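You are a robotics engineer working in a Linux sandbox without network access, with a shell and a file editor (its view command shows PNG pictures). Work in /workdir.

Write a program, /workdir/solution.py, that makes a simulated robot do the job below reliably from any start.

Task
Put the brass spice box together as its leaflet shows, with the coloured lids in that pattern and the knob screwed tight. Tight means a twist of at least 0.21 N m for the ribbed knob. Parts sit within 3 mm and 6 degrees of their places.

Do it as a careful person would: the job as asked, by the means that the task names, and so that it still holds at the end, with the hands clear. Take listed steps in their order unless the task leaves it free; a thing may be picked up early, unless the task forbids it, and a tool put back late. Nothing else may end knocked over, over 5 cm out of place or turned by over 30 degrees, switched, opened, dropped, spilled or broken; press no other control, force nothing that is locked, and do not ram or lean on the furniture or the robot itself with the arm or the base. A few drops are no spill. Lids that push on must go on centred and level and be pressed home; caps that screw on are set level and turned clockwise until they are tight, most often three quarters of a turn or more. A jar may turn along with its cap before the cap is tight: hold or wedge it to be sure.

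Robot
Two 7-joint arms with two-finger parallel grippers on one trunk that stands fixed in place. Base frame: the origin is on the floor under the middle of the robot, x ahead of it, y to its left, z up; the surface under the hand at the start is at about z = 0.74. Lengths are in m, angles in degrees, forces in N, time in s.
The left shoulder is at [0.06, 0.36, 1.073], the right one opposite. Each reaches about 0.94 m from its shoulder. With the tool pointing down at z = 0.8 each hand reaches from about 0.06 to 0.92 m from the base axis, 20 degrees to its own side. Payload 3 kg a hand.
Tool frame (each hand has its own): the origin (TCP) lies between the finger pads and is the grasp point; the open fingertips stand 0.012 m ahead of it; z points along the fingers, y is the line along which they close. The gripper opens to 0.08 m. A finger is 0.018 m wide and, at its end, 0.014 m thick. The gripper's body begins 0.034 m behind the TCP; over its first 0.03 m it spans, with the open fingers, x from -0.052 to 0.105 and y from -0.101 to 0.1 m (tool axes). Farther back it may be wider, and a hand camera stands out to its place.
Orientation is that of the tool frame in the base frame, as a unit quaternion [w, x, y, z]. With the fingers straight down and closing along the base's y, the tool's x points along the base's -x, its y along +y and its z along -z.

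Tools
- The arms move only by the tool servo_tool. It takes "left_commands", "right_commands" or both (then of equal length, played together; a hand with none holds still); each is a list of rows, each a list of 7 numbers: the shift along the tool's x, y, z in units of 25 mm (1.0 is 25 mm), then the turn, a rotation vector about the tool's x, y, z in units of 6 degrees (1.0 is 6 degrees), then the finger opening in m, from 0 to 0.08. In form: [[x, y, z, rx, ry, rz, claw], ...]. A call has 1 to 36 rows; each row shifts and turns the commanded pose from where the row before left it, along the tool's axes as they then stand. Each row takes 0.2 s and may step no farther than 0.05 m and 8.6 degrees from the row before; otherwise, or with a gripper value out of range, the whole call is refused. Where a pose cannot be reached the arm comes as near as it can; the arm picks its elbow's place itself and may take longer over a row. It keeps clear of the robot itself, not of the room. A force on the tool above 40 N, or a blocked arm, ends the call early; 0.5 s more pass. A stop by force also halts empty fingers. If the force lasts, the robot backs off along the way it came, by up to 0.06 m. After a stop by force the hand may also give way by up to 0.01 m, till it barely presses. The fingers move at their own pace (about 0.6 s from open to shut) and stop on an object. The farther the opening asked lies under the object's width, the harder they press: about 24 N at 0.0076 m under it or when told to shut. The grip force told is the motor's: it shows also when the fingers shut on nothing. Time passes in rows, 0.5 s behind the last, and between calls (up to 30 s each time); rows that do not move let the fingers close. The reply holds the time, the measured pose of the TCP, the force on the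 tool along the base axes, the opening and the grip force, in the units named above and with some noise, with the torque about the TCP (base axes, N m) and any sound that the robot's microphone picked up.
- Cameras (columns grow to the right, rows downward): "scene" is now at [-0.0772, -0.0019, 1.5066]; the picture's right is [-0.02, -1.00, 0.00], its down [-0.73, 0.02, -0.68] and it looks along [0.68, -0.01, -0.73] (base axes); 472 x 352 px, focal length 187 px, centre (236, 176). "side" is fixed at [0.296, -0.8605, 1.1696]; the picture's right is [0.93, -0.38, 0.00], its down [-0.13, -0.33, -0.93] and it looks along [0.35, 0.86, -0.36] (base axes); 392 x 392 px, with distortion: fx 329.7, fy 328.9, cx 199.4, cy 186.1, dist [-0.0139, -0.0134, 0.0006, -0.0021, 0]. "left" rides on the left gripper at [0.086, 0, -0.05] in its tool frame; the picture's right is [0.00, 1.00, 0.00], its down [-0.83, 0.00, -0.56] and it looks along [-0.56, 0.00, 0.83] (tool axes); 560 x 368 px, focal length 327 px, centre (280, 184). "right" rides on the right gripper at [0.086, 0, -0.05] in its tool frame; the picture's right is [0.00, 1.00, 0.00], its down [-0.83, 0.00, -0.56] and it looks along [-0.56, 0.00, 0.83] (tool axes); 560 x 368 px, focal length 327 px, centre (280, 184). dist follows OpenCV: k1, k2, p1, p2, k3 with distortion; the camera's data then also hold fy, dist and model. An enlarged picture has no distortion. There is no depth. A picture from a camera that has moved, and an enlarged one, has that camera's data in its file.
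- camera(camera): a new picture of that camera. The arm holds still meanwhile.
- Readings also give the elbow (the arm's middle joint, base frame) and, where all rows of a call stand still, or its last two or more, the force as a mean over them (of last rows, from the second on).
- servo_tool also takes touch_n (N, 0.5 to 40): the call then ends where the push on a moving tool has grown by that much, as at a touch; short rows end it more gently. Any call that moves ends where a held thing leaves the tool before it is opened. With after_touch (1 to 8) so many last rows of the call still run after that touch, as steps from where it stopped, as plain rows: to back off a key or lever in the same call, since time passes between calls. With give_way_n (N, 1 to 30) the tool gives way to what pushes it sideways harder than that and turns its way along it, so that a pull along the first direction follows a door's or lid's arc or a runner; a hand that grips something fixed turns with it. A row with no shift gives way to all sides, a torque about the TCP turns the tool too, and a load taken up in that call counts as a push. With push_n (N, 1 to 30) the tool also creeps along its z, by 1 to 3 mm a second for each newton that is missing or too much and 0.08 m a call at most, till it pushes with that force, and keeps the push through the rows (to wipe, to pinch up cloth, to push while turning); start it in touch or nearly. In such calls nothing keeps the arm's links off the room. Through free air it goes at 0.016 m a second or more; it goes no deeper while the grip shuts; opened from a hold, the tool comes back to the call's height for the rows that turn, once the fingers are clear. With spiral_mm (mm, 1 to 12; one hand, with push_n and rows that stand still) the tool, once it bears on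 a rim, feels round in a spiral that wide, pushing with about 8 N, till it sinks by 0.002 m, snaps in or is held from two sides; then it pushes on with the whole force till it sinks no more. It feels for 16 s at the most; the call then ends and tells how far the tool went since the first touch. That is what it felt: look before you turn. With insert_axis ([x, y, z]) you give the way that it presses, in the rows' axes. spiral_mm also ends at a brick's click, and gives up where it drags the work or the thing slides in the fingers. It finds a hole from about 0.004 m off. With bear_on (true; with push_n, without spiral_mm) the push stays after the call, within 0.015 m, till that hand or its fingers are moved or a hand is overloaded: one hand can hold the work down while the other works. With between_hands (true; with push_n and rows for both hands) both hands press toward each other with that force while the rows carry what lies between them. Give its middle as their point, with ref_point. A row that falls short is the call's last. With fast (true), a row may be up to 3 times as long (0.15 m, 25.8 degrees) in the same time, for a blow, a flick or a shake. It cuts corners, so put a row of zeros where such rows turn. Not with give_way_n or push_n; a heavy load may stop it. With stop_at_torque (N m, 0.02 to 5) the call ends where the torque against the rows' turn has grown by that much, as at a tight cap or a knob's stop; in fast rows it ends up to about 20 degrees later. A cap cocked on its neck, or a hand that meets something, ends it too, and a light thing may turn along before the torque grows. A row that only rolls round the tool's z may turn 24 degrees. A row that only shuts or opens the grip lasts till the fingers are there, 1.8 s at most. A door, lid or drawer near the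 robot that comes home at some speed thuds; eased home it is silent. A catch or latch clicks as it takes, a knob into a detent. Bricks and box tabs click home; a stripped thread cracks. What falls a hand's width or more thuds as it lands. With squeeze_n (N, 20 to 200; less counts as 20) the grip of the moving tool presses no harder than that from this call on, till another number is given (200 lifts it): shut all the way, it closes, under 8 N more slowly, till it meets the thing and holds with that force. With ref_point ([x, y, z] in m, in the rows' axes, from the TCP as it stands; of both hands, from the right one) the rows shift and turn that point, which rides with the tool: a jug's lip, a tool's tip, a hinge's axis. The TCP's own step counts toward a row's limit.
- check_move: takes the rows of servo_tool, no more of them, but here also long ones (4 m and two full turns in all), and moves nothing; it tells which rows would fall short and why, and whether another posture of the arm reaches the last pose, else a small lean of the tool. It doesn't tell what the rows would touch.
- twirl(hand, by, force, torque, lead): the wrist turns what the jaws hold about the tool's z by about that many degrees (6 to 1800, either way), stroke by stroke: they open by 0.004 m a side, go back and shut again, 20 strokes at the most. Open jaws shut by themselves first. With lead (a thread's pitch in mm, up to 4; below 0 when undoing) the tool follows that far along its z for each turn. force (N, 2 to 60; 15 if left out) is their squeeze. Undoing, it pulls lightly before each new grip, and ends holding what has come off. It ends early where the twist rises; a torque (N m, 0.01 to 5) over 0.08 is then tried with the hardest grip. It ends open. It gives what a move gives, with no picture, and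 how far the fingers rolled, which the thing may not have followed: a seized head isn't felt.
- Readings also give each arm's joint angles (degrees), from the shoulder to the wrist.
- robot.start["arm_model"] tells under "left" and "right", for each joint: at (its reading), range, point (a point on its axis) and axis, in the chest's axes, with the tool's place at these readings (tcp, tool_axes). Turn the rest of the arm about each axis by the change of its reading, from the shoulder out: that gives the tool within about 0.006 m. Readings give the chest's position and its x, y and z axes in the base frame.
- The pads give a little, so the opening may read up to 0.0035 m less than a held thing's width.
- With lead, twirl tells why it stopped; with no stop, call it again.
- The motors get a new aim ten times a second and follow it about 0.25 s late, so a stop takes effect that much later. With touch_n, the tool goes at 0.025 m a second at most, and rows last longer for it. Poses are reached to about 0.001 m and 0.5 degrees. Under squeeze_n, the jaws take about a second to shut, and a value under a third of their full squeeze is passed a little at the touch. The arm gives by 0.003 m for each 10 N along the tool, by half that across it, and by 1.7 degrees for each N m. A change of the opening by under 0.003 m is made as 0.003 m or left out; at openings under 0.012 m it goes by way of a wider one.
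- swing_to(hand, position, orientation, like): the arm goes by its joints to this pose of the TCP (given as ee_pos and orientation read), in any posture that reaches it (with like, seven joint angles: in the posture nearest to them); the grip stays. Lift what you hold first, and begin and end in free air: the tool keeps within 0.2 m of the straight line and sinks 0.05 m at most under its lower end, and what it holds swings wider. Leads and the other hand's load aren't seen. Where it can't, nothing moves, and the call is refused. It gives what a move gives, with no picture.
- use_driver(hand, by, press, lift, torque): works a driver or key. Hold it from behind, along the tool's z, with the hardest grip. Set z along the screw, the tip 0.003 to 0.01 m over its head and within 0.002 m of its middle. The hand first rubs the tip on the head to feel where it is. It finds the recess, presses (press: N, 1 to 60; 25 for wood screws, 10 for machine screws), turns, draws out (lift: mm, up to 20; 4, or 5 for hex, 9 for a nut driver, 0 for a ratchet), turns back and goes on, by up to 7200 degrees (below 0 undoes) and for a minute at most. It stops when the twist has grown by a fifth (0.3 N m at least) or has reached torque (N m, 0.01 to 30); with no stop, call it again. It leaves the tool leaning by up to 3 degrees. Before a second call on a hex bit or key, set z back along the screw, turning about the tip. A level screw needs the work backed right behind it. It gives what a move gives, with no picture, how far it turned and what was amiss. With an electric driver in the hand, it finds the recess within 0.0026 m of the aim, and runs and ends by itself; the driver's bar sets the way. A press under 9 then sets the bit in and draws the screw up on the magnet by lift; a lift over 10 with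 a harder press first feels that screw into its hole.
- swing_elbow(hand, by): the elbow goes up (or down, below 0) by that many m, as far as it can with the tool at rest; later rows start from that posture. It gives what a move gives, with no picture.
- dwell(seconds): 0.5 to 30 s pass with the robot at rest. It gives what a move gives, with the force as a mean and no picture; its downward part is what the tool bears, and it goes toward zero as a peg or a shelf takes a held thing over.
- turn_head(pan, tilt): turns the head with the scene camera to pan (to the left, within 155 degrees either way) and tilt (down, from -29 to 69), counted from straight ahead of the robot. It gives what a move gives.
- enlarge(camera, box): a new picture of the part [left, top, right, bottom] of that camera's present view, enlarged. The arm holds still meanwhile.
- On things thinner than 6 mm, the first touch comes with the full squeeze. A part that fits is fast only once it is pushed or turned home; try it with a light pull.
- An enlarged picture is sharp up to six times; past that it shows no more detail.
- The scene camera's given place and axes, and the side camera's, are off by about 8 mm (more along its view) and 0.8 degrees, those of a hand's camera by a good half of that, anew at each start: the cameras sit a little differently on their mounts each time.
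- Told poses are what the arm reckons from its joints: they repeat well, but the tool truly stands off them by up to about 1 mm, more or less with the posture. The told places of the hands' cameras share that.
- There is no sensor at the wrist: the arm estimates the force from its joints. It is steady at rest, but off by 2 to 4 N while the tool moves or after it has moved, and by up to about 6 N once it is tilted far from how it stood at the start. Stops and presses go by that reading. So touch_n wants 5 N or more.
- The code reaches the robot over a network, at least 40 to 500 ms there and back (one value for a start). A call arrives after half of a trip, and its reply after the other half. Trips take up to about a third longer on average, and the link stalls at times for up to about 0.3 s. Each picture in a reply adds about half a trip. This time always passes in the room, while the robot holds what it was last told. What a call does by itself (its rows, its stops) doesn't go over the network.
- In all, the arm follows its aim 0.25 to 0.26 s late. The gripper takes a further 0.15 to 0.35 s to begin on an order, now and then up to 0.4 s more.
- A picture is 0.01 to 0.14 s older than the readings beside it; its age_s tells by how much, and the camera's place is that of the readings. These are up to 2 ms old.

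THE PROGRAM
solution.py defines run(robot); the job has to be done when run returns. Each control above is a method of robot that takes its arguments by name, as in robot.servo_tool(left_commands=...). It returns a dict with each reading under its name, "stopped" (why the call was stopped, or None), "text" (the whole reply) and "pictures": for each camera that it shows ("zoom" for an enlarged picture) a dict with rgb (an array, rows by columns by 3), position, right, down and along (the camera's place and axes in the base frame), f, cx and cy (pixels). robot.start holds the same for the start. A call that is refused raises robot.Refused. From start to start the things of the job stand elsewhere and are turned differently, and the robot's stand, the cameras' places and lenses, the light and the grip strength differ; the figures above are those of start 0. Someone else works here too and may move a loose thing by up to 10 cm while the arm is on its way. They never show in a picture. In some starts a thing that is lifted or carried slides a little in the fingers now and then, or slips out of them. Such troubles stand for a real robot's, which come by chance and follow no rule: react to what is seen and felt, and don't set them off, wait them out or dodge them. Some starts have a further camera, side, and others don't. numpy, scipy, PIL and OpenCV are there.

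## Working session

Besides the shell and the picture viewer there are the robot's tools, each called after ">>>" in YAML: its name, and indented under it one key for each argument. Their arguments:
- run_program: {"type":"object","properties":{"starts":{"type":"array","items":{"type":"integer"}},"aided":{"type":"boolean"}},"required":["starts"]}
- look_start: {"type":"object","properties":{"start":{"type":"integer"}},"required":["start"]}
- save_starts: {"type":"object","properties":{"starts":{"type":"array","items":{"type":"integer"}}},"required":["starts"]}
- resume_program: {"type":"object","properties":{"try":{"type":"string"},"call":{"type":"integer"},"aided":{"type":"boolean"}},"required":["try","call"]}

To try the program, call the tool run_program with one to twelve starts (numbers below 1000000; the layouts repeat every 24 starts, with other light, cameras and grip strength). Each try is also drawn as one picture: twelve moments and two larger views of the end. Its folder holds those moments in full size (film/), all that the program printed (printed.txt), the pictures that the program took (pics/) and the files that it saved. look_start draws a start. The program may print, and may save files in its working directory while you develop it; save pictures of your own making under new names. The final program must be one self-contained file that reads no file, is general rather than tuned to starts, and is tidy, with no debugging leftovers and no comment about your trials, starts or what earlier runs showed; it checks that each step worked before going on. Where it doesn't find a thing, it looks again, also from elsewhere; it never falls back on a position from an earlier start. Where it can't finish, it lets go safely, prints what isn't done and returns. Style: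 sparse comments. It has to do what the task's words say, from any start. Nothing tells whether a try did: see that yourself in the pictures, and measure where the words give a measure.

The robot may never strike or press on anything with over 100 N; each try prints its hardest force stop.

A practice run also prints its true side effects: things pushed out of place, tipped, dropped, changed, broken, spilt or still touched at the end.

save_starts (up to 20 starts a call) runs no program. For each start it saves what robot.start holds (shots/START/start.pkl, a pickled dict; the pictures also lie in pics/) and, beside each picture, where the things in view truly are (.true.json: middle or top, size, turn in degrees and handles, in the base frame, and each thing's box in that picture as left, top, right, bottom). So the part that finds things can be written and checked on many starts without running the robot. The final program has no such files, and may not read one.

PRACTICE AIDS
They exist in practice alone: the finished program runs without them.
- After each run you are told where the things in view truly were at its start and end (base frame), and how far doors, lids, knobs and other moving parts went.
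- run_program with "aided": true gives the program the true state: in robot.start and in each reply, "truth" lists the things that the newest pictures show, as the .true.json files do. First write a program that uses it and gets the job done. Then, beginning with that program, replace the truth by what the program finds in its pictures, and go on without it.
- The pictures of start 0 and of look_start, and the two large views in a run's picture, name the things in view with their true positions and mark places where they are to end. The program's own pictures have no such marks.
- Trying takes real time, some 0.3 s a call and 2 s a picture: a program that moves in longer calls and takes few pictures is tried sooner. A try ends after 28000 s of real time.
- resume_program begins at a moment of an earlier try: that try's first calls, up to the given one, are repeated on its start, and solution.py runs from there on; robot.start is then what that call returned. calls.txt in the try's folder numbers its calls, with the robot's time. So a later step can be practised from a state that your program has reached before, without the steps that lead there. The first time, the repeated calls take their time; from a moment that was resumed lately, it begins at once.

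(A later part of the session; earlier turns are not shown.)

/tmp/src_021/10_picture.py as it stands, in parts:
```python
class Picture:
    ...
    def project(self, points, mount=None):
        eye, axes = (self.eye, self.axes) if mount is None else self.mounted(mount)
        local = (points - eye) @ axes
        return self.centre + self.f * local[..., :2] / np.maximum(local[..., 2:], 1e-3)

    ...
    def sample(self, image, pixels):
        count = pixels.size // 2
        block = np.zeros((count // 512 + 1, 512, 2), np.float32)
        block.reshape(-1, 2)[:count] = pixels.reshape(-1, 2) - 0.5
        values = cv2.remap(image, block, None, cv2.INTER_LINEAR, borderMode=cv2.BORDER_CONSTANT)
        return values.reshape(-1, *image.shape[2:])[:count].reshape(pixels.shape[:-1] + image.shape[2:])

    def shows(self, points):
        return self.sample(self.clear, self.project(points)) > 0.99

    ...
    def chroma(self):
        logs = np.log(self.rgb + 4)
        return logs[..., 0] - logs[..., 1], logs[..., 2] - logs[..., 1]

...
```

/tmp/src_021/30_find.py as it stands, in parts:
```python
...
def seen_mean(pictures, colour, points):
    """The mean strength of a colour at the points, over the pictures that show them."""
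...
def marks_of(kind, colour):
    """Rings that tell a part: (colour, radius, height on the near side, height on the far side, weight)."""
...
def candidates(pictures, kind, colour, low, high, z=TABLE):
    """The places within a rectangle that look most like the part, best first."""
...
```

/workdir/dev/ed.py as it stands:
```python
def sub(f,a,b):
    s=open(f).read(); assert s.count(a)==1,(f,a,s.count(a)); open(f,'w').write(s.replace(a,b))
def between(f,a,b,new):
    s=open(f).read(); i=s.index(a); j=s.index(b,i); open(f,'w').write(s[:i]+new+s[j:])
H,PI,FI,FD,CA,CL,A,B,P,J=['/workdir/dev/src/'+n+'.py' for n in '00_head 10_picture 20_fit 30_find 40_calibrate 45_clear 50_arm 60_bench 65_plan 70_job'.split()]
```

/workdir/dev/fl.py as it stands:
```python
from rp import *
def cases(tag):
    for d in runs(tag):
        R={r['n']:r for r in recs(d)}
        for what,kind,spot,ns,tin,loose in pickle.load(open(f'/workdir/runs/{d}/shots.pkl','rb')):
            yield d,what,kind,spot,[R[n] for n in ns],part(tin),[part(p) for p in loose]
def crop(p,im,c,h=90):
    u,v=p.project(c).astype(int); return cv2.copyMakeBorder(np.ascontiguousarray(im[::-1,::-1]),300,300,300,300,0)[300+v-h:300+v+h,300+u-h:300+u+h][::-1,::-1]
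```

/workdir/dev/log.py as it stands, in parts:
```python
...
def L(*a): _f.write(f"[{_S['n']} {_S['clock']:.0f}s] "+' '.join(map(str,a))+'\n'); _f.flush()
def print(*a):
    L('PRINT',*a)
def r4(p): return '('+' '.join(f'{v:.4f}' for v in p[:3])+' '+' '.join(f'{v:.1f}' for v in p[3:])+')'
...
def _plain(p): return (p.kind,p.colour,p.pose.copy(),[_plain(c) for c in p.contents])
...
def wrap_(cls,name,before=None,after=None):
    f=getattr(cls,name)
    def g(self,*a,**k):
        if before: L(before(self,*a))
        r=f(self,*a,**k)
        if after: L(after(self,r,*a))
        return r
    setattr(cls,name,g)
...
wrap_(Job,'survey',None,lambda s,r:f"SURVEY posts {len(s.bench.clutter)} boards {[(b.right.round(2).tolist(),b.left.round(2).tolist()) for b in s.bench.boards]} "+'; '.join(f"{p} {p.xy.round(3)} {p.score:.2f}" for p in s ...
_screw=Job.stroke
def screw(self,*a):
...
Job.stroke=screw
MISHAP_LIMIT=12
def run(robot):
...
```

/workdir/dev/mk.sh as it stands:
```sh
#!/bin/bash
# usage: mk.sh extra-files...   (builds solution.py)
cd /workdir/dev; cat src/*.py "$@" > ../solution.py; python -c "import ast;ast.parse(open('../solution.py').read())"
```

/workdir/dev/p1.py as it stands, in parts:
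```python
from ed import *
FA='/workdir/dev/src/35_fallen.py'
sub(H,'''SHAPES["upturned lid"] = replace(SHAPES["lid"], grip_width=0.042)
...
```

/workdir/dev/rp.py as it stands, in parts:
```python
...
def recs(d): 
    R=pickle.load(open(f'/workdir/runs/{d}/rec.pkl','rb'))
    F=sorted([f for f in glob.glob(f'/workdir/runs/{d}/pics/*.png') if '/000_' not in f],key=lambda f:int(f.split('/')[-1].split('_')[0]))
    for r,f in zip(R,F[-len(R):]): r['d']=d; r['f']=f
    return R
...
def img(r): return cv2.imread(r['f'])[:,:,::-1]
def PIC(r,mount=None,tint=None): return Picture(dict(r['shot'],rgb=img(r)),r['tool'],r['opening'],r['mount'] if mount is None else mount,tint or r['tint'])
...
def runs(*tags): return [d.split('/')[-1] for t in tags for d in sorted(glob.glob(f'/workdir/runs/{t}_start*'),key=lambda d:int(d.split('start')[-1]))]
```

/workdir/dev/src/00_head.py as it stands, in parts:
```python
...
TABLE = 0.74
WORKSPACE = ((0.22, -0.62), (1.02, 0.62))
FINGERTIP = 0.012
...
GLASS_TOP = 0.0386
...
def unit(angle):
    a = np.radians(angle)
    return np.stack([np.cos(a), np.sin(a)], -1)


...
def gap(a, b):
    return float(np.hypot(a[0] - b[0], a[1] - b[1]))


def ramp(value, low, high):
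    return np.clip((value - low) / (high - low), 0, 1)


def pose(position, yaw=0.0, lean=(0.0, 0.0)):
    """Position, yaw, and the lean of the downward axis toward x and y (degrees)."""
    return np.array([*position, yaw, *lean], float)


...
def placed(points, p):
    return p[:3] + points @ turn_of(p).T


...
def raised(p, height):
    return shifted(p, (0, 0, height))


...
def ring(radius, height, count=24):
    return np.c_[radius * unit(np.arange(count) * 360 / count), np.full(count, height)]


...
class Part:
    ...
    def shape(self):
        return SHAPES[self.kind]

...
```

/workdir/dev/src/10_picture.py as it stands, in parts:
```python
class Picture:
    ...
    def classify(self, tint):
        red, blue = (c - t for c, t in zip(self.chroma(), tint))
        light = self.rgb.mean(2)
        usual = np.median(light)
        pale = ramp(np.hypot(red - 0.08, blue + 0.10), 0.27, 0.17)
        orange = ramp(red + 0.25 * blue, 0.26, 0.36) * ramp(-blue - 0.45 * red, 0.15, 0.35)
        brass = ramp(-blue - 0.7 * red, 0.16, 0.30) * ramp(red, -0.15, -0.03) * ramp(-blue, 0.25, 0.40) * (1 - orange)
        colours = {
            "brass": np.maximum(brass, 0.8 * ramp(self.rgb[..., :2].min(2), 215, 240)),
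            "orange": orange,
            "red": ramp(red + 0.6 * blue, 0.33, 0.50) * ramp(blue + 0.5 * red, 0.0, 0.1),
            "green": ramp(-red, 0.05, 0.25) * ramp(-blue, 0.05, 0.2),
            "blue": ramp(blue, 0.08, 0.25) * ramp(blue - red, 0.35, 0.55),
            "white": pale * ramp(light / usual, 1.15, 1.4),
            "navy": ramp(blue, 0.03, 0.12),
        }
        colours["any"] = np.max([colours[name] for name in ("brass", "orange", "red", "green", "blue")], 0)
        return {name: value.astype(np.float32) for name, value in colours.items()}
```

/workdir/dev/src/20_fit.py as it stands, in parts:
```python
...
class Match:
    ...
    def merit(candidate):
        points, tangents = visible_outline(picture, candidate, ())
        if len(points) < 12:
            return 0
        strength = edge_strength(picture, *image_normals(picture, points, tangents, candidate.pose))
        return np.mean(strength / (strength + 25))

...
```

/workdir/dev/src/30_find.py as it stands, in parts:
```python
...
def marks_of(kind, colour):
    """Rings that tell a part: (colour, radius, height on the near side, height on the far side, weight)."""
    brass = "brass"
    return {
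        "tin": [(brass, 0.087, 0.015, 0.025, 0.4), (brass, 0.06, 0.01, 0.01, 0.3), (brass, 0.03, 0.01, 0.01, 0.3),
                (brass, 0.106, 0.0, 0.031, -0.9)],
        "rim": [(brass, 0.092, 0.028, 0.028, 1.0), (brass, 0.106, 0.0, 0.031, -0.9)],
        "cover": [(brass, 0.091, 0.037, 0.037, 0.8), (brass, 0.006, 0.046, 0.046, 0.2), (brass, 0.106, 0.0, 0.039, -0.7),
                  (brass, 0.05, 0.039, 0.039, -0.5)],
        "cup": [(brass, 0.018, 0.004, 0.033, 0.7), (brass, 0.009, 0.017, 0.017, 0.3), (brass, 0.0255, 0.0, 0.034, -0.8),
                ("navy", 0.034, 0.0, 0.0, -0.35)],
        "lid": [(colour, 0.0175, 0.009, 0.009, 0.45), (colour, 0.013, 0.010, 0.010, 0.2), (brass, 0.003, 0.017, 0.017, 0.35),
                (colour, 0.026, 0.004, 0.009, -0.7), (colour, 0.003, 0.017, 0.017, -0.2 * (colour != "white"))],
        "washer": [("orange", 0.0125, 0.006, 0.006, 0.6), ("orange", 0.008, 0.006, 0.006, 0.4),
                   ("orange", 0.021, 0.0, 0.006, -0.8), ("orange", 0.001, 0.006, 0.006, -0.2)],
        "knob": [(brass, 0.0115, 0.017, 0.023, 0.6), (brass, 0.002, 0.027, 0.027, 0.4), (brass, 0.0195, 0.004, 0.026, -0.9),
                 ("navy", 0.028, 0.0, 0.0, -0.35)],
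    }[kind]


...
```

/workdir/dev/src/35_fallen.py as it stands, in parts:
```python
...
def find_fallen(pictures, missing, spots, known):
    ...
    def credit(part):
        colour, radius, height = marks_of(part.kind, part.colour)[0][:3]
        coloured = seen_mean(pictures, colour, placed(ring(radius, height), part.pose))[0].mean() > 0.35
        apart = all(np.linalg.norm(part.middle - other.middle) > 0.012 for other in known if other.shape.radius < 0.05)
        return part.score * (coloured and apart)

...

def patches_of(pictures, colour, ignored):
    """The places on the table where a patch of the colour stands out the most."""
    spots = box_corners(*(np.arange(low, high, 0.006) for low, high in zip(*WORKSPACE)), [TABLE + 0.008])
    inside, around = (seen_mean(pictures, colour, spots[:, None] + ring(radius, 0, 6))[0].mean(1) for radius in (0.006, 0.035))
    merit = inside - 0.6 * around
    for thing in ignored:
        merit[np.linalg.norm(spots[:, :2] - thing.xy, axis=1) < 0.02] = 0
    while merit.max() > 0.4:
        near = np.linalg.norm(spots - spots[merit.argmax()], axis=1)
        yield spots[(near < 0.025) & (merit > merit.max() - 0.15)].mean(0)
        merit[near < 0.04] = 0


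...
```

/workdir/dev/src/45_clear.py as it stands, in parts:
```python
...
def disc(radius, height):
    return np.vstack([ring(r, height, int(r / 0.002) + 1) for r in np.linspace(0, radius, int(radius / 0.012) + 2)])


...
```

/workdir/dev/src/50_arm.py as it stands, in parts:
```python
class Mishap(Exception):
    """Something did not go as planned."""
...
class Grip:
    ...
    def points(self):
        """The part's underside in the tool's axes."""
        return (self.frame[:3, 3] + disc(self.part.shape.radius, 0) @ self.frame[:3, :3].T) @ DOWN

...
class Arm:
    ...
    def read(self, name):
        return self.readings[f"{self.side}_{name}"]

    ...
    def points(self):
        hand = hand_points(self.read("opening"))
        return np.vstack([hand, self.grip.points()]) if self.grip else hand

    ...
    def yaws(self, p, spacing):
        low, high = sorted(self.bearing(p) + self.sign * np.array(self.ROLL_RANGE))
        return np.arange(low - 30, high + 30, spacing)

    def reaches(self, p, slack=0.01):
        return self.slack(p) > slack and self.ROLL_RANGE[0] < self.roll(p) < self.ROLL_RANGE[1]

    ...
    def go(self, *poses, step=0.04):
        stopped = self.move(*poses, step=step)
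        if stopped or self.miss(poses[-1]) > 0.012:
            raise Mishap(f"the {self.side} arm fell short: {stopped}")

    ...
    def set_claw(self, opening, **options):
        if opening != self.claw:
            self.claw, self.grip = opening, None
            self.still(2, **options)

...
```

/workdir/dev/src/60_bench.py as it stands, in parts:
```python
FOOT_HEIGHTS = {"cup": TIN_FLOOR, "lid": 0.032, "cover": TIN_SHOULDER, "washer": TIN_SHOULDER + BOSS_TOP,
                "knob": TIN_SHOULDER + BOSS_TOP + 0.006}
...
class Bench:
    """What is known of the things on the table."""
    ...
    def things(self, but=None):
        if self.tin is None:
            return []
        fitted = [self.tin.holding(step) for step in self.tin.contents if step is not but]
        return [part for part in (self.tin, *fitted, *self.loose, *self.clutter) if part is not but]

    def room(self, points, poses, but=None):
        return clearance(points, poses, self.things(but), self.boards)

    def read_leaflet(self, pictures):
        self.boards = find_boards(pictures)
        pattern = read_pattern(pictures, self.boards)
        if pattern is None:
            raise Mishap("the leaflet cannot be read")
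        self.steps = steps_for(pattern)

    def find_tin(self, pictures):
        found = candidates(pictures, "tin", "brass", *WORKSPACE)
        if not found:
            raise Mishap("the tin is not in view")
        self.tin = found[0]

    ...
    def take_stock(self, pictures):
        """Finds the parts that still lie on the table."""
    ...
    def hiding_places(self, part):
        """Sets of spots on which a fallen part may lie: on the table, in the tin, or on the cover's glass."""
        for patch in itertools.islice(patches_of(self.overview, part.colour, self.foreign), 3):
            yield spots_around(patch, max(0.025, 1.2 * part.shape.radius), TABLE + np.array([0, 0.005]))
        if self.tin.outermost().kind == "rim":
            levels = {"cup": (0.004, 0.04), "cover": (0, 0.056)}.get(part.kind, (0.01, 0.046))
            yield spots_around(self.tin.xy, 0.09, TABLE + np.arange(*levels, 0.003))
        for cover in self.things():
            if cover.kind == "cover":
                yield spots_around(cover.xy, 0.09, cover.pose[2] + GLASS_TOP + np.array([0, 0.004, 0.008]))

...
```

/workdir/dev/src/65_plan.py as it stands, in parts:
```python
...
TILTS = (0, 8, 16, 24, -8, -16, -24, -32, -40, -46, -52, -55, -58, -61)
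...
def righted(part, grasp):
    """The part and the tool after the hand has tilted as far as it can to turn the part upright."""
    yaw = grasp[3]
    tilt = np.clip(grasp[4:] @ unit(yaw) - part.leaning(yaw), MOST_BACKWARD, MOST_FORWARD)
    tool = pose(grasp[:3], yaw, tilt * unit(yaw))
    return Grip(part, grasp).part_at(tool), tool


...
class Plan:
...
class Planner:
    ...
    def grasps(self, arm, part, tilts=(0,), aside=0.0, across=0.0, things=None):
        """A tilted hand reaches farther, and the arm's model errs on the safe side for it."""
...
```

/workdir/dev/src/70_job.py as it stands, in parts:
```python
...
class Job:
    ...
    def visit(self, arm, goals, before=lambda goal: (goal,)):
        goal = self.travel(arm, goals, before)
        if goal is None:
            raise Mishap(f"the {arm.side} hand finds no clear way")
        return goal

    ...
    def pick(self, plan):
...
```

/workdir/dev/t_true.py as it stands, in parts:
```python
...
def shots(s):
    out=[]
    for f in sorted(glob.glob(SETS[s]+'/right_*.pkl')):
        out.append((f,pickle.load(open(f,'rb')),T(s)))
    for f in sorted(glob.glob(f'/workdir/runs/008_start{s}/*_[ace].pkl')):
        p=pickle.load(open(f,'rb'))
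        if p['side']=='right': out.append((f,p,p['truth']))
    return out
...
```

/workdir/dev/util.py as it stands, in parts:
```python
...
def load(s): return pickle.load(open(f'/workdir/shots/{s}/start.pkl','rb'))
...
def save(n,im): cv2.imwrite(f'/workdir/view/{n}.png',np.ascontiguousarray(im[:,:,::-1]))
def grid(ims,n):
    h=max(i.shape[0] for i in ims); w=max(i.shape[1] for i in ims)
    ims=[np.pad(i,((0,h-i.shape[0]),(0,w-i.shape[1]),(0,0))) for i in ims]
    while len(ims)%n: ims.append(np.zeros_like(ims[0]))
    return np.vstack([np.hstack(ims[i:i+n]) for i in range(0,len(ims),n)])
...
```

```bash
cd /workdir/dev; python - <<'E'
from ed import *
f='/workdir/dev/log.py'
sub(f,'''_screw=Job.stroke''','''_ff=find_fallen
def find_fallen(pictures,missing,spots,known):
    t=time.process_time(); q=_ff(pictures,missing,spots,known)
    T=min(_S['truth'] or [dict(centre=q.middle,name='',tilt=0)],key=lambda t:np.linalg.norm(q.middle-t['centre']))
    _S['pic']['fallen']=(_plain(missing),len(pictures),spots.mean(0),np.ptp(spots,axis=0),[_plain(k) for k in known],_plain(q),q.score)
    L(f"FALLEN {missing} n{len(pictures)} at {spots.mean(0).round(3)} -> {r4(q.pose)} lean {q.lean:.0f} score {q.score:.2f} cpu {time.process_time()-t:.0f} T[{T['name']} {T['tilt']} {np.round((q.middle-T['centre'])*1000)}]"); return q
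wrap_(Job,'take_fallen',lambda s,a,p,g:f"RIGHT {a.side} w{p.grip_width} {r4(g)} resid {righted(p,g)[0].lean:.0f}")
wrap_(Job,'retrieve',None,lambda s,r,m:f"RETRIEVED {m} {r}")
_screw=Job.stroke''')
sub(f,"MISHAP_LIMIT=12","MISHAP_LIMIT=14")
E
cat > e11.py <<'E'
MISHAP_LIMIT=45
_adv=Job.advance; _H={}
def _grab(job,kind):
    b=job.bench
    for part in sorted([p for p in b.loose if p.kind==kind],key=lambda p:gap(p.xy,b.tin.xy)):
        arm=min(job.arms,key=lambda a:gap(a.shoulder,part.xy))
        g=job.planner.grasps(arm,part,TILTS[:7])
        if g and job.pick(Plan(arm,part,g)): return arm,part
    raise Mishap('nothing to toss')
def _drop(job,kind,where,lo,hi):
    b,rng=job.bench,_H['rng']; arm,part=_grab(job,kind); P=[]
    for _ in range(4000):
        if where=='table':
            xy=part.xy+rng.uniform(-.12,.12,2); z=TABLE
            if b.room(disc(part.shape.radius+0.005,0),[pose([*xy,TABLE+0.004])])<0.002 or not(0.35<xy[0]<0.72 and abs(xy[1])<0.35): continue
        elif where=='tin': xy=b.tin.xy+rng.uniform(0.01,0.065)*unit(rng.uniform(0,360)); z=TABLE+FOOT_HEIGHTS[kind]+0.02
        else: c=next(t for t in b.things() if t.kind=='cover'); xy=c.xy+rng.uniform(0.035,0.06)*unit(rng.uniform(0,360)); z=c.pose[2]+GLASS_TOP
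        yaw=rng.choice(arm.yaws(np.r_[xy,0],5)); tilt=-rng.uniform(lo,hi)
        p=pose([*xy,z+0.02+part.shape.height*0.6+rng.uniform(0.008,0.03)+(0.02 if hi>0 else 0)],yaw,tilt*unit(yaw))
        if arm.reaches(p) and job.planner.room(arm,arm.points(),[p],b.things())>0.008: P.append(p)
        if len(P)==8: break
    job.visit(arm,P); arm.set_claw(0.07); arm.go(raised(arm.pose,0.05))
    raise Mishap(f'TOSSED {kind} {where}')
def advance(job):
    S=_H['todo']
    if not S and _H['stop']: job.picks=999; return
    if S and len(job.bench.tin.contents)>=S[0][0]: return _drop(job,*S.pop(0)[1:])
    return _adv(job)
Job.advance=advance
_run=run
def run(robot):
    rng=_H['rng']=np.random.default_rng(int(abs(robot.start['right_ee_pos'][0])*1e4))
    _H['todo'],_H['stop']=SCEN(rng)
    _run(robot)
E
cat > sc1.py <<'E'
def SCEN(rng): return [(0,'cup','table',55,70),(0,'lid','table',85,105),(0,'knob','table',50,80),(0,'cup','table',65,85),(2,'cup','tin',0,0),(3,'cup','tin',20,50)],True
E
./mk.sh log.py e11.py sc1.py; cat > t_x.py <<'E'
from rp import *
for d in runs('021'):
    R=recs(d); ps=[PIC(r) for r in R[-6:]]; first=[PIC(r,mount=next(q['mount'] for q in R[-6:] if q['side']==r['side'])) for r in R[:3]+R[3:6]]
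    b=Bench(); b.read_leaflet(first); b.tin=part(pickle.load(open(f'/workdir/runs/{d}/shots.pkl','rb'))[-1][4]); c=b.tin.contents; b.tin.contents=(); b.take_stock(first); print(d,'foreign',len(b.foreign),b.missing)
    b.tin.contents=tuple(b.steps[:len(c)]); t=time.time(); b.take_stock(ps); print('  ',[str(m) for m in b.missing],round(time.time()-t,1))
    print('   truth',[(t['name'],t['tilt'],t['centre'][:2]) for t in {t['name']+str(t['centre']):t for r in R[-6:] for t in r['truth']}.values() if t['tilt']>5])
    for m in b.missing:
        t=time.time(); print('     ',m,[s.mean(0)[:2].round(3).tolist() for s in b.hiding_places(m)],round(time.time()-t,1))
E
python t_x.py
```

```text
021_start2 foreign 258 []
   ['cup', 'red lid', 'green lid', 'blue lid', 'orange washer'] 1.6
   truth [('spice cup', 180, [0.578, -0.081]), ('spice cup', 108, [0.538, 0.1])]
      cup [[0.319, 0.285], [0.574, -0.203], [0.848, -0.094], [0.606, 0.1], [0.628, 0.34]] 0.3
      red lid [[0.619, -0.161], [0.606, 0.1], [0.628, 0.34]] 0.3
      green lid [[0.606, 0.1], [0.628, 0.34]] 0.3
      blue lid [[0.742, -0.044], [0.606, 0.1], [0.628, 0.34]] 0.3
      orange washer [[0.526, 0.252], [0.606, 0.1], [0.628, 0.34]] 0.2
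021_start5 foreign 215 []
   ['cup', 'red lid', 'green lid', 'blue lid'] 1.4
   truth [('green cup lid', 144, [0.693, -0.277]), ('blue cup lid', 144, [0.679, 0.121]), ('green cup lid', 71, [0.587, -0.021]), ('blue cup lid', 144, [0.601, -0.257])]
      cup [[0.679, 0.121], [0.496, 0.232], [0.514, -0.62], [0.58, 0.008], [0.61, 0.25]] 0.2
      red lid [[0.58, 0.008], [0.61, 0.25]] 0.2
      green lid [[0.58, 0.008], [0.61, 0.25]] 0.2
      blue lid [[0.58, 0.008], [0.61, 0.25]] 0.2
021_start12 foreign 213 []
   ['white lid', 'red lid', 'green lid', 'blue lid'] 1.3
   truth [('spice cup', 90, [0.798, -0.198]), ('white cup lid', 144, [0.753, -0.115]), ('red cup lid', 29, [0.568, 0.031]), ('green cup lid', 68, [0.713, 0.02])]
      white lid [[0.268, 0.575], [0.526, 0.601], [0.519, 0.397], [0.607, -0.0], [0.604, 0.238]] 0.2
      red lid [[0.607, -0.0], [0.604, 0.238]] 0.2
      green lid [[0.716, 0.024], [0.607, -0.0], [0.604, 0.238]] 0.2
      blue lid [[0.556, 0.109], [0.607, -0.0], [0.604, 0.238]] 0.2
021_start21 foreign 198 []
   ['cup', 'white lid', 'green lid', 'blue lid', 'orange washer'] 1.5
   truth [('spice cup', 23, [0.455, -0.113]), ('spice cup', 180, [0.545, -0.226]), ('blue cup lid', 47, [0.445, -0.072]), ('green cup lid', 144, [0.546, -0.329]), ('blue cup lid', 144, [0.516, -0.283])]
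      cup [[0.547, -0.336], [0.524, -0.285], [0.478, 0.466], [0.511, -0.108], [0.526, 0.13]] 0.2
      white lid [[0.526, 0.556], [0.466, 0.328], [0.997, 0.466], [0.511, -0.108], [0.526, 0.13]] 0.2
      green lid [[0.544, -0.32], [0.511, -0.108], [0.526, 0.13]] 0.2
      blue lid [[0.511, -0.108], [0.526, 0.13]] 0.2
      orange washer [[0.511, 0.349], [0.511, -0.108], [0.526, 0.13]] 0.2
```

```bash
cd /workdir/dev; cat > t_x.py <<'E'
from fl import *
ims=[]
for d,what,kind,spot,rs,tin,loose in cases('021'):
    if kind!='lid' or len(rs)<3 or what!='table': continue
    T=[t for t in rs[-1]['truth'] if 'lid' in t['name'] and t['tilt']>60 and gap(t['centre'],spot)<0.06]
    if not T: continue
    t=min(T,key=lambda t:gap(t['centre'],spot)); print(d,t['name'],t['tilt'])
    for r in rs:
        p=PIC(r); ims.append(cv2.resize(crop(p,img(r)[::-1,::-1],np.array(t['centre']),55),(150,150),interpolation=cv2.INTER_CUBIC))
save('lids',grid(ims,9))
E
python t_x.py
```

```text
021_start5 blue cup lid 144
```

View /workdir/view/lids.png

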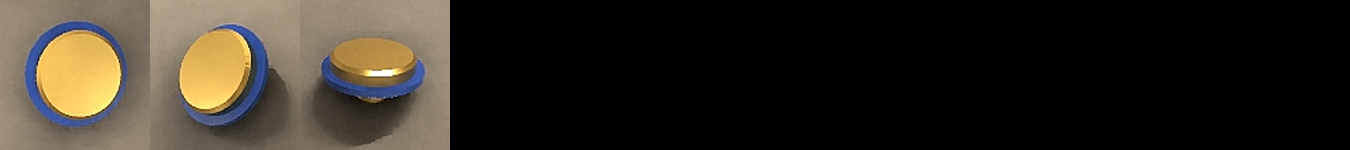

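```bash
cd /workdir/dev; python - <<'E'
from ed import *
FA='/workdir/dev/src/35_fallen.py'
sub(FA,'''        colour, radius, height = marks_of(part.kind, part.colour)[0][:3]
        coloured = seen_mean(pictures, colour, placed(ring(radius, height), part.pose))[0].mean() > 0.35
''','''        points = placed(ring(0.9 * shape.radius - 0.002, shape.waist), part.pose)
        colours = (part.colour, "brass") if part.kind == "lid" and part.lean > 60 else (part.colour,)
        coloured = sum(seen_mean(pictures, colour, points)[0].mean() for colour in colours) > 0.35
''')
sub(FA,'''def patches_of(pictures, colour, ignored):
    """The places on the table where a patch of the colour stands out the most."""''','''def find_patches(pictures, ignored):
    """The places on the table where a coloured patch stands out the most."""''')
sub(FA,'seen_mean(pictures, colour, spots[:, None]','seen_mean(pictures, "any", spots[:, None]')
sub(B,'patches_of(self.overview, part.colour, self.foreign)','find_patches(self.overview, self.foreign)')
E
cat > t_x.py <<'E'
from rp import *
src=open('src/35_fallen.py').read().replace('.mean(0)\n        merit[near','.mean(0)[:2].round(3).tolist()+[round(float(merit.max()),2)]\n        merit[near'); exec(src)
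for d in runs('021')+runs('020'):
    R=recs(d); 
    if d[:3]=='020':
        ks=[i for i in range(14,len(R)-6) if all(r['tool'][2]>1.05 for r in R[i:i+6])]
        if not ks: continue
        R=R[:ks[0]+6]
    ps=[PIC(r) for r in R[-6:]]; first=[PIC(r,mount=next(q['mount'] for q in R[-6:] if q['side']==r['side'])) for r in R[:3]+R[3:6]]
    b=Bench(); b.read_leaflet(first); b.tin=part(R[-1]['fits'][0][4]); c=b.tin.contents; b.tin.contents=(); b.take_stock(first)
    b.tin.contents=tuple(b.steps[:len(c)]); t=time.time(); b.take_stock(ps); print(d,[str(m) for m in b.missing])
    print('   truth',[(t['name'],t['tilt'],t['centre'][:2]) for t in {t['name']+str(t['centre']):t for r in R[-6:] for t in r['truth']}.values() if t['tilt']>5])
    print('    ',list(find_patches(ps,b.foreign)))
E
python t_x.py
```

```text
Traceback (most recent call last):
  File "/workdir/dev/t_x.py", line 10, in <module>
    b=Bench(); b.read_leaflet(first); b.tin=part(R[-1]['fits'][0][4]); c=b.tin.contents; b.tin.contents=(); b.take_stock(first)
                                                 ~~~~~~~~~~~~~^^^
IndexError: list index out of range
```

```bash
cd /workdir/dev; sed -i "s/b.tin=part(R\[-1\]\['fits'\]\[0\]\[4\])/b.tin=part([f for r in R for f in r['fits'] if f[0][0]=='tin'][-1][4])/" t_x.py; python t_x.py
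```

```text
021_start2 ['cup', 'red lid', 'green lid', 'blue lid', 'orange washer']
   truth [('spice cup', 180, [0.578, -0.081]), ('spice cup', 108, [0.538, 0.1])]
     [[0.742, -0.044, 1.0], [0.32, 0.282, 0.88], [0.526, 0.252, 0.74], [0.574, -0.203, 0.67], [0.848, -0.094, 0.66], [0.619, -0.161, 0.5]]
021_start5 ['cup', 'red lid', 'green lid', 'blue lid']
   truth [('green cup lid', 144, [0.693, -0.277]), ('blue cup lid', 144, [0.679, 0.121]), ('green cup lid', 71, [0.587, -0.021]), ('blue cup lid', 144, [0.601, -0.257])]
     [[0.679, 0.121, 1.0], [0.496, 0.232, 0.94], [0.514, -0.62, 0.77]]
021_start12 ['white lid', 'red lid', 'green lid', 'blue lid']
   truth [('spice cup', 90, [0.798, -0.198]), ('white cup lid', 144, [0.753, -0.115]), ('red cup lid', 29, [0.568, 0.031]), ('green cup lid', 68, [0.713, 0.02])]
     [[0.523, -0.617, 1.0], [0.761, -0.109, 1.0], [0.56, 0.108, 0.98], [0.717, 0.021, 0.67], [0.466, 0.612, 0.42]]
021_start21 ['cup', 'white lid', 'green lid', 'blue lid', 'orange washer']
   truth [('spice cup', 23, [0.455, -0.113]), ('spice cup', 180, [0.545, -0.226]), ('blue cup lid', 47, [0.445, -0.072]), ('green cup lid', 144, [0.546, -0.329]), ('blue cup lid', 144, [0.516, -0.283])]
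     [[0.547, -0.333, 1.0], [0.524, -0.285, 0.96], [0.478, 0.466, 0.73], [0.511, 0.349, 0.69], [0.434, 0.44, 0.67]]
020_start24 []
   truth []
     [[0.524, -0.618, 1.0], [0.488, 0.432, 0.45]]
020_start33 []
   truth [('spice cup', 90, [0.525, -0.013])]
     []
020_start43 []
   truth []
     [[0.514, -0.584, 0.47]]
020_start44 []
   truth []
     []
```

```bash
cd /workdir/dev; cat > t_x.py <<'E'
from rp import *
ims=[]
for d,n in (('020_start24',279),('021_start12',None)):
    R=recs(d); i=[r['n'] for r in R].index(n) if n else len(R)-1
    for r in (R[2],R[i-3]):
        p=PIC(r); im=img(r).copy(); u,v=p.project(np.array([0.524,-0.618,0.75])); cv2.circle(im,(int(u),int(v)),22,(0,255,0),1)
        im[...,2]=np.where(p.colours['navy']>0.5,255,im[...,2]); ims.append(im[::-1,::-1])
save('x',grid(ims,2))
E
python t_x.py
```

```text
(no output)
```

View /workdir/view/x.png

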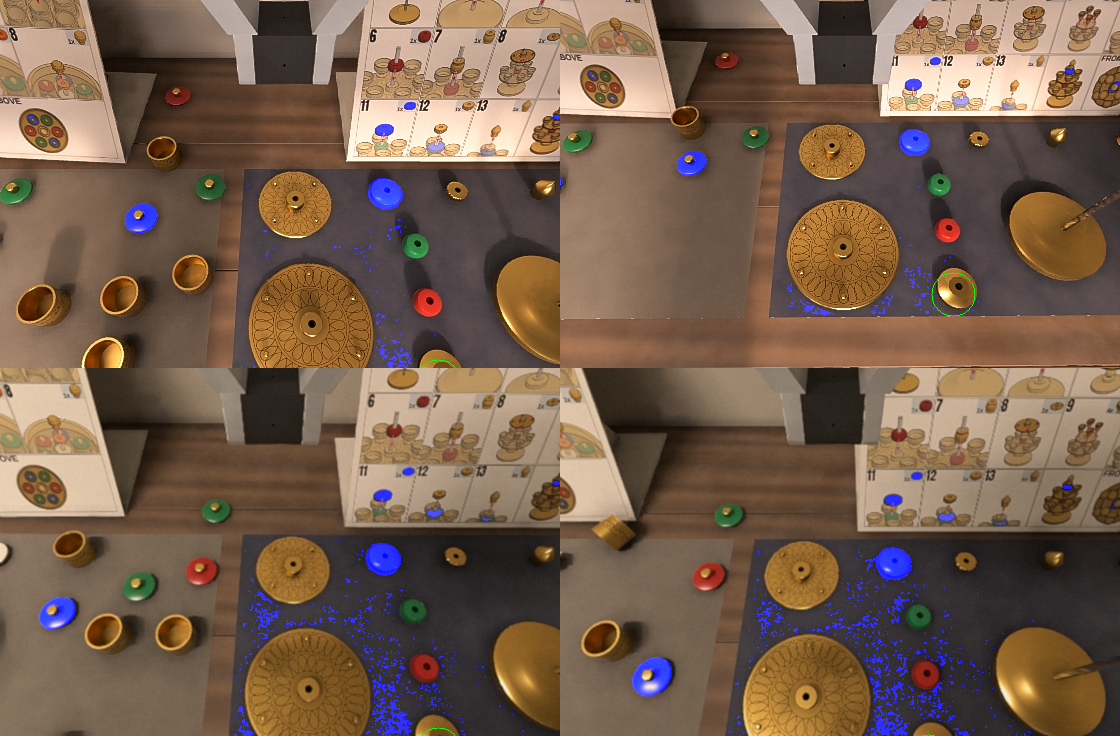

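```bash
cd /workdir/dev; python - <<'E'
from ed import *
sub(H,'((0.22, -0.62), (1.02, 0.62))','((0.22, -0.55), (1.02, 0.55))')
sub(PI,'''            "navy": ramp(blue, 0.03, 0.12),
''','')
sub(FD,''',
                ("navy", 0.034, 0.0, 0.0, -0.35)],''','],')
sub(FD,''',
                 ("navy", 0.028, 0.0, 0.0, -0.35)],''','],')
E
cat > t_sv.py <<'E'
from rp import *
for d in runs(*sys.argv[1:]):
    try: R=recs(d); M={s:[r['mount'] for r in R if r['side']==s][-1] for s in('left','right')}
    except Exception: continue
    first=[PIC(r,mount=M[r['side']]) for r in R[:6]]
    b=Bench(); b.read_leaflet(first); b.find_tin(first); b.take_stock(first)
    extra=[p for k in {(s.kind,s.colour) for s in b.steps} for p in candidates(first,*k,*WORKSPACE)]
    print(d[:3],d[9:],[str(m) for m in b.missing],'min %.2f'%min(p.score for p in b.loose),'y %.2f %.2f'%(min(p.xy[1] for p in b.loose),max(p.xy[1] for p in b.loose)),[(str(p),p.xy.round(2).tolist(),round(float(p.score),2)) for p in extra if p.score>0.45])
E
python t_sv.py 016 019 020
```

```text
019 0 [] min 0.81 y -0.35 0.27 [('knob', [0.54, -0.43], 0.53), ('knob', [0.7, -0.46], 0.5), ('knob', [0.48, 0.44], 0.5), ('knob', [0.51, -0.48], 0.48), ('knob', [0.7, -0.48], 0.45), ('knob', [0.72, -0.44], 0.45), ('cup', [0.53, -0.49], 0.52), ('cup', [0.71, -0.47], 0.5), ('cup', [0.54, -0.45], 0.47), ('cup', [0.72, -0.44], 0.46), ('cup', [0.76, -0.46], 0.45)]
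019 2 [] min 0.78 y -0.28 0.39 [('knob', [0.53, -0.51], 0.75), ('knob', [0.51, -0.51], 0.53), ('knob', [0.53, -0.34], 0.49), ('knob', [0.7, -0.38], 0.48), ('knob', [0.7, -0.36], 0.47), ('knob', [0.52, -0.39], 0.45), ('cup', [0.53, -0.52], 0.69), ('cup', [0.71, -0.37], 0.5), ('cup', [0.53, -0.4], 0.47), ('cup', [0.72, -0.34], 0.46), ('cup', [0.54, -0.35], 0.45), ('cup', [0.75, -0.37], 0.45)]
019 5 [] min 0.78 y -0.35 0.25 [('knob', [0.48, 0.45], 0.52), ('knob', [0.7, -0.47], 0.5), ('knob', [0.54, -0.43], 0.5), ('knob', [0.52, -0.48], 0.47), ('knob', [0.71, -0.44], 0.46), ('knob', [0.77, -0.48], 0.45), ('cup', [0.71, -0.47], 0.51), ('cup', [0.53, -0.49], 0.5), ('cup', [0.73, -0.44], 0.47)]
019 6 [] min 0.85 y -0.35 0.24 [('knob', [0.54, -0.43], 0.54), ('knob', [0.47, 0.45], 0.54), ('knob', [0.7, -0.48], 0.48), ('knob', [0.52, -0.48], 0.47), ('knob', [0.71, -0.44], 0.47), ('knob', [0.77, -0.48], 0.45), ('cup', [0.53, -0.49], 0.51), ('cup', [0.71, -0.47], 0.5), ('cup', [0.72, -0.44], 0.49), ('cup', [0.76, -0.46], 0.47), ('cup', [0.54, -0.44], 0.46)]
019 9 [] min 0.80 y -0.20 0.39 [('knob', [0.75, -0.55], 0.86), ('knob', [0.52, -0.47], 0.71), ('knob', [0.54, -0.45], 0.54), ('knob', [0.52, -0.3], 0.49), ('knob', [0.7, -0.32], 0.49), ('knob', [0.54, -0.28], 0.47), ('knob', [0.7, -0.34], 0.47), ('knob', [0.77, -0.32], 0.46), ('cup', [0.53, -0.47], 0.69), ('cup', [0.71, -0.3], 0.53), ('cup', [0.53, -0.36], 0.49), ('cup', [0.71, -0.34], 0.49), ('cup', [0.54, -0.3], 0.48), ('cup', [0.76, -0.32], 0.46)]
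019 10 [] min 0.83 y -0.31 0.34 [('knob', [0.54, -0.54], 0.65), ('knob', [0.7, -0.42], 0.51), ('knob', [0.54, -0.38], 0.5), ('knob', [0.7, -0.39], 0.48), ('knob', [0.77, -0.43], 0.47), ('knob', [0.36, 0.51], 0.46), ('cup', [0.71, -0.42], 0.52), ('cup', [0.53, -0.45], 0.48), ('cup', [0.76, -0.42], 0.46), ('cup', [0.72, -0.39], 0.45)]
019 16 [] min 0.77 y -0.26 0.36 [('knob', [0.54, -0.51], 0.76), ('knob', [0.52, -0.51], 0.64), ('knob', [0.54, -0.33], 0.49), ('knob', [0.7, -0.39], 0.48), ('knob', [0.7, -0.34], 0.48), ('knob', [0.77, -0.38], 0.46), ('cup', [0.53, -0.5], 0.69), ('cup', [0.71, -0.35], 0.5), ('cup', [0.53, -0.4], 0.5), ('cup', [0.72, -0.39], 0.47), ('cup', [0.76, -0.37], 0.46)]
019 21 [] min 0.78 y -0.42 0.13 [('knob', [0.48, 0.39], 0.53), ('knob', [0.7, -0.5], 0.51), ('knob', [0.53, -0.49], 0.49), ('knob', [0.52, -0.52], 0.47), ('knob', [0.72, -0.48], 0.47), ('knob', [0.77, -0.52], 0.45), ('knob', [0.7, -0.53], 0.45), ('cup', [0.71, -0.51], 0.54), ('cup', [0.53, -0.53], 0.51), ('cup', [0.75, -0.48], 0.49)]
020 24 [] min 0.80 y -0.35 0.27 [('knob', [0.54, -0.43], 0.55), ('knob', [0.48, 0.43], 0.52), ('knob', [0.71, -0.43], 0.51), ('knob', [0.7, -0.46], 0.48), ('knob', [0.7, -0.48], 0.47), ('knob', [0.77, -0.47], 0.46), ('knob', [0.52, -0.47], 0.45), ('cup', [0.71, -0.47], 0.54), ('cup', [0.53, -0.49], 0.52), ('cup', [0.54, -0.44], 0.49), ('cup', [0.76, -0.46], 0.47), ('cup', [0.73, -0.44], 0.47)]
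020 26 [] min 0.79 y -0.28 0.39 [('knob', [0.54, -0.51], 0.75), ('knob', [0.51, -0.51], 0.58), ('knob', [0.54, -0.34], 0.5), ('knob', [0.7, -0.37], 0.5), ('knob', [0.77, -0.37], 0.47), ('knob', [0.53, -0.41], 0.46), ('knob', [0.71, -0.34], 0.45), ('knob', [0.52, -0.39], 0.45), ('cup', [0.53, -0.53], 0.66), ('cup', [0.71, -0.35], 0.5), ('cup', [0.53, -0.41], 0.49), ('cup', [0.76, -0.37], 0.46)]
020 30 [] min 0.80 y -0.35 0.24 [('knob', [0.54, -0.42], 0.54), ('knob', [0.47, 0.45], 0.51), ('knob', [0.7, -0.47], 0.51), ('knob', [0.52, -0.48], 0.48), ('knob', [0.72, -0.44], 0.46), ('knob', [0.52, -0.45], 0.46), ('cup', [0.71, -0.47], 0.53), ('cup', [0.53, -0.49], 0.51), ('cup', [0.72, -0.44], 0.49), ('cup', [0.54, -0.45], 0.47)]
020 33 [] min 0.90 y -0.20 0.39 [('knob', [0.75, -0.54], 0.8), ('knob', [0.54, -0.46], 0.71), ('knob', [0.51, -0.47], 0.54), ('knob', [0.54, -0.28], 0.49), ('knob', [0.71, -0.3], 0.49), ('knob', [0.52, -0.31], 0.48), ('knob', [0.71, -0.34], 0.45), ('cup', [0.53, -0.47], 0.69), ('cup', [0.72, -0.3], 0.49), ('cup', [0.53, -0.36], 0.49), ('cup', [0.72, -0.34], 0.47), ('cup', [0.76, -0.32], 0.46)]
020 34 [] min 0.77 y -0.31 0.34 [('knob', [0.54, -0.54], 0.58), ('knob', [0.54, -0.38], 0.52), ('knob', [0.48, 0.5], 0.51), ('knob', [0.7, -0.41], 0.49), ('knob', [0.53, -0.39], 0.49), ('knob', [0.71, -0.39], 0.48), ('knob', [0.7, -0.44], 0.48), ('knob', [0.77, -0.43], 0.46), ('knob', [0.52, -0.44], 0.45), ('cup', [0.72, -0.4], 0.5), ('cup', [0.54, -0.4], 0.49), ('cup', [0.71, -0.43], 0.49), ('cup', [0.53, -0.45], 0.48), ('cup', [0.76, -0.42], 0.47)]
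020 40 [] min 0.74 y -0.26 0.36 [('knob', [0.52, -0.52], 0.76), ('knob', [0.54, -0.5], 0.5), ('knob', [0.54, -0.33], 0.49), ('knob', [0.52, -0.36], 0.46), ('knob', [0.7, -0.37], 0.46), ('knob', [0.52, -0.41], 0.46), ('knob', [0.7, -0.34], 0.46), ('cup', [0.53, -0.53], 0.69), ('cup', [0.71, -0.38], 0.52), ('cup', [0.72, -0.35], 0.5), ('cup', [0.53, -0.41], 0.48), ('cup', [0.75, -0.37], 0.45)]
020 43 [] min 0.79 y -0.29 0.28 [('knob', [0.53, -0.54], 0.6), ('knob', [0.7, -0.42], 0.5), ('knob', [0.53, -0.39], 0.49), ('knob', [0.51, -0.43], 0.46), ('knob', [0.7, -0.39], 0.45), ('cup', [0.53, -0.45], 0.53), ('cup', [0.71, -0.43], 0.48), ('cup', [0.72, -0.39], 0.48), ('cup', [0.54, -0.41], 0.47)]
020 44 [] min 0.74 y -0.37 0.24 [('knob', [0.54, -0.43], 0.54), ('knob', [0.47, 0.45], 0.51), ('knob', [0.7, -0.46], 0.5), ('knob', [0.52, -0.49], 0.47), ('knob', [0.71, -0.43], 0.45), ('cup', [0.53, -0.49], 0.5), ('cup', [0.54, -0.44], 0.5), ('cup', [0.71, -0.47], 0.5), ('cup', [0.72, -0.44], 0.48), ('cup', [0.76, -0.46], 0.45)]
020 45 [] min 0.79 y -0.42 0.13 [('knob', [0.54, -0.48], 0.54), ('knob', [0.47, 0.4], 0.52), ('knob', [0.7, -0.5], 0.5), ('knob', [0.52, -0.53], 0.47), ('knob', [0.7, -0.53], 0.46), ('knob', [0.72, -0.48], 0.46), ('cup', [0.53, -0.53], 0.52), ('cup', [0.71, -0.52], 0.51), ('cup', [0.76, -0.49], 0.49)]
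```

```bash
cd /workdir/dev; cat > t_x.py <<'E'
from rp import *
for d in runs('019','020','021'):
    R=recs(d); M={s:[r['mount'] for r in R if r['side']==s][-1] for s in('left','right')}
    first=[PIC(r,mount=M[r['side']]) for r in R[:6]]
    b=Bench(); b.read_leaflet(first); b.find_tin(first); raw=[PIC(r,mount=M[r['side']]) for r in R[:6]]; b.take_stock(first)
    extra=[p for p in candidates(first,'knob','brass',(0.3,-0.75),(0.9,-0.25)) if p.score>0.6]
    def st(q):
        v=[]
        for p in raw:
            pts=q.pose[:3]+ring(0.032,0,16); ok=p.shows(pts); px=p.project(pts)[ok]
            red,blue=(c-t for c,t in zip(p.chroma(),p.tint)); L=p.rgb.mean(2)
            v+=list(zip(p.sample(blue-red,px),p.sample(blue,px),p.sample(L/np.median(L),px)))
        return np.median(v,0)
    T=np.array([st(q) for q in b.loose if q.kind in('cup','knob')]); E=np.array([st(q) for q in extra]).reshape(-1,3)
    print(d[9:],'true max',T.max(0).round(2)[:2],'minL',T[:,2].min().round(2),'lamp',E.min(0,initial=9).round(2)[:2],E[:,2].max(initial=0).round(2),'knob',[round(float(q.score),2) for q in b.loose if q.kind=='knob'])
E
python t_x.py
```

```text
0 true max [-0.38 -0.19] minL 0.65 lamp [-0.07  0.03] 0.66 knob [1.0]
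2 true max [-0.39 -0.2 ] minL 0.78 lamp [-0.07  0.04] 0.58 knob [1.0]
5 true max [-0.33 -0.17] minL 0.72 lamp [-0.05  0.04] 0.6 knob [1.0]
6 true max [-0.31 -0.16] minL 0.66 lamp [-0.1   0.01] 0.66 knob [1.0]
9 true max [-0.33 -0.17] minL 0.62 lamp [-0.63 -0.3 ] 0.73 knob [1.0]
10 true max [-0.39 -0.2 ] minL 0.79 lamp [-0.11  0.  ] 0.59 knob [0.98]
16 true max [-0.37 -0.18] minL 0.78 lamp [-0.09  0.02] 0.58 knob [1.0]
21 true max [-0.35 -0.18] minL 0.57 lamp [-0.    0.06] 0.51 knob [1.0]
24 true max [-0.39 -0.2 ] minL 0.54 lamp [-0.14  0.  ] 0.8 knob [1.0]
26 true max [-0.39 -0.19] minL 0.78 lamp [-0.12 -0.  ] 0.62 knob [1.0]
30 true max [-0.21 -0.11] minL 0.63 lamp [0.11 0.12] 0.58 knob [1.0]
33 true max [-0.27 -0.14] minL 0.71 lamp [0.02 0.07] 0.66 knob [1.0]
34 true max [-0.28 -0.14] minL 0.77 lamp [-0.08  0.02] 0.67 knob [1.0]
40 true max [-0.29 -0.15] minL 0.71 lamp [-0.54 -0.26] 0.86 knob [1.0]
43 true max [-0.38 -0.19] minL 0.68 lamp [-0.01  0.06] 0.65 knob [0.99]
44 true max [-0.38 -0.2 ] minL 0.57 lamp [-0.92 -0.62] 0.59 knob [1.0]
45 true max [-0.29 -0.15] minL 0.69 lamp [-0.08  0.02] 0.61 knob [1.0]
2 true max [-0.39 -0.2 ] minL 0.78 lamp [-0.06  0.04] 0.58 knob [1.0]
5 true max [-0.33 -0.17] minL 0.77 lamp [-0.06  0.03] 0.6 knob [1.0]
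12 true max [-0.39 -0.2 ] minL 0.72 lamp [-0.12 -0.  ] 0.55 knob [1.0]
21 true max [-0.35 -0.18] minL 0.57 lamp [-0.01  0.07] 0.51 knob [1.0]
```

```bash
cd /workdir/dev; python - <<'E'
from ed import *
sub(PI,'''            "white": pale * ramp(light / usual, 1.15, 1.4),
''','''            "white": pale * ramp(light / usual, 1.15, 1.4),
            "navy": ramp(blue, -0.09, -0.01),
''')
sub(FD,'''(brass, 0.0255, 0.0, 0.034, -0.8)],''','''(brass, 0.0255, 0.0, 0.034, -0.8),
                ("navy", 0.034, 0.0, 0.0, -0.35)],''')
sub(FD,'''(brass, 0.0195, 0.004, 0.026, -0.9)],''','''(brass, 0.0195, 0.004, 0.026, -0.9),
                 ("navy", 0.028, 0.0, 0.0, -0.35)],''')
sub(H,'((0.22, -0.55), (1.02, 0.55))','((0.22, -0.58), (1.02, 0.58))')
between('/workdir/dev/src/35_fallen.py','    inside, around = (seen_mean','    for thing in ignored','''    rings = (("any", 0.006, 1.0), ("any", 0.035, -0.6), ("navy", 0.035, -0.6))
    merit = sum(weight * seen_mean(pictures, colour, spots[:, None] + ring(radius, 0, 6))[0].mean(1)
                for colour, radius, weight in rings)
''')
E
sed -i 's/p.score>0.45/p.score>0.52/' t_sv.py; python t_sv.py 019 020 | cut -c1-160; ./mk.sh log.py e11.py sc1.py
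```

```text
019 0 [] min 0.81 y -0.35 0.27 []
019 2 [] min 0.78 y -0.28 0.39 [('knob', [0.52, -0.52], 0.58)]
019 5 [] min 0.78 y -0.35 0.25 [('knob', [0.48, 0.45], 0.52)]
019 6 [] min 0.85 y -0.35 0.24 [('knob', [0.47, 0.45], 0.54)]
019 9 [] min 0.80 y -0.20 0.39 [('white lid', [0.6, -0.58], 0.63), ('cup', [0.53, -0.46], 0.52), ('knob', [0.52, -0.47], 0.56), ('knob', [0.75, -0.55], 0.56)]
019 10 [] min 0.83 y -0.31 0.34 []
019 16 [] min 0.77 y -0.26 0.36 [('knob', [0.53, -0.52], 0.6)]
019 21 [] min 0.78 y -0.42 0.13 [('knob', [0.48, 0.39], 0.53)]
020 24 [] min 0.80 y -0.35 0.27 [('knob', [0.48, 0.43], 0.52)]
020 26 [] min 0.79 y -0.28 0.39 [('knob', [0.52, -0.52], 0.6)]
020 30 [] min 0.80 y -0.35 0.24 []
020 33 [] min 0.90 y -0.20 0.39 [('knob', [0.52, -0.47], 0.58), ('knob', [0.75, -0.54], 0.52)]
020 34 [] min 0.77 y -0.31 0.34 []
020 40 [] min 0.74 y -0.26 0.36 [('knob', [0.52, -0.52], 0.62)]
020 43 [] min 0.79 y -0.29 0.28 []
020 44 [] min 0.74 y -0.37 0.24 []
020 45 [] min 0.79 y -0.42 0.13 [('knob', [0.47, 0.4], 0.52)]
```

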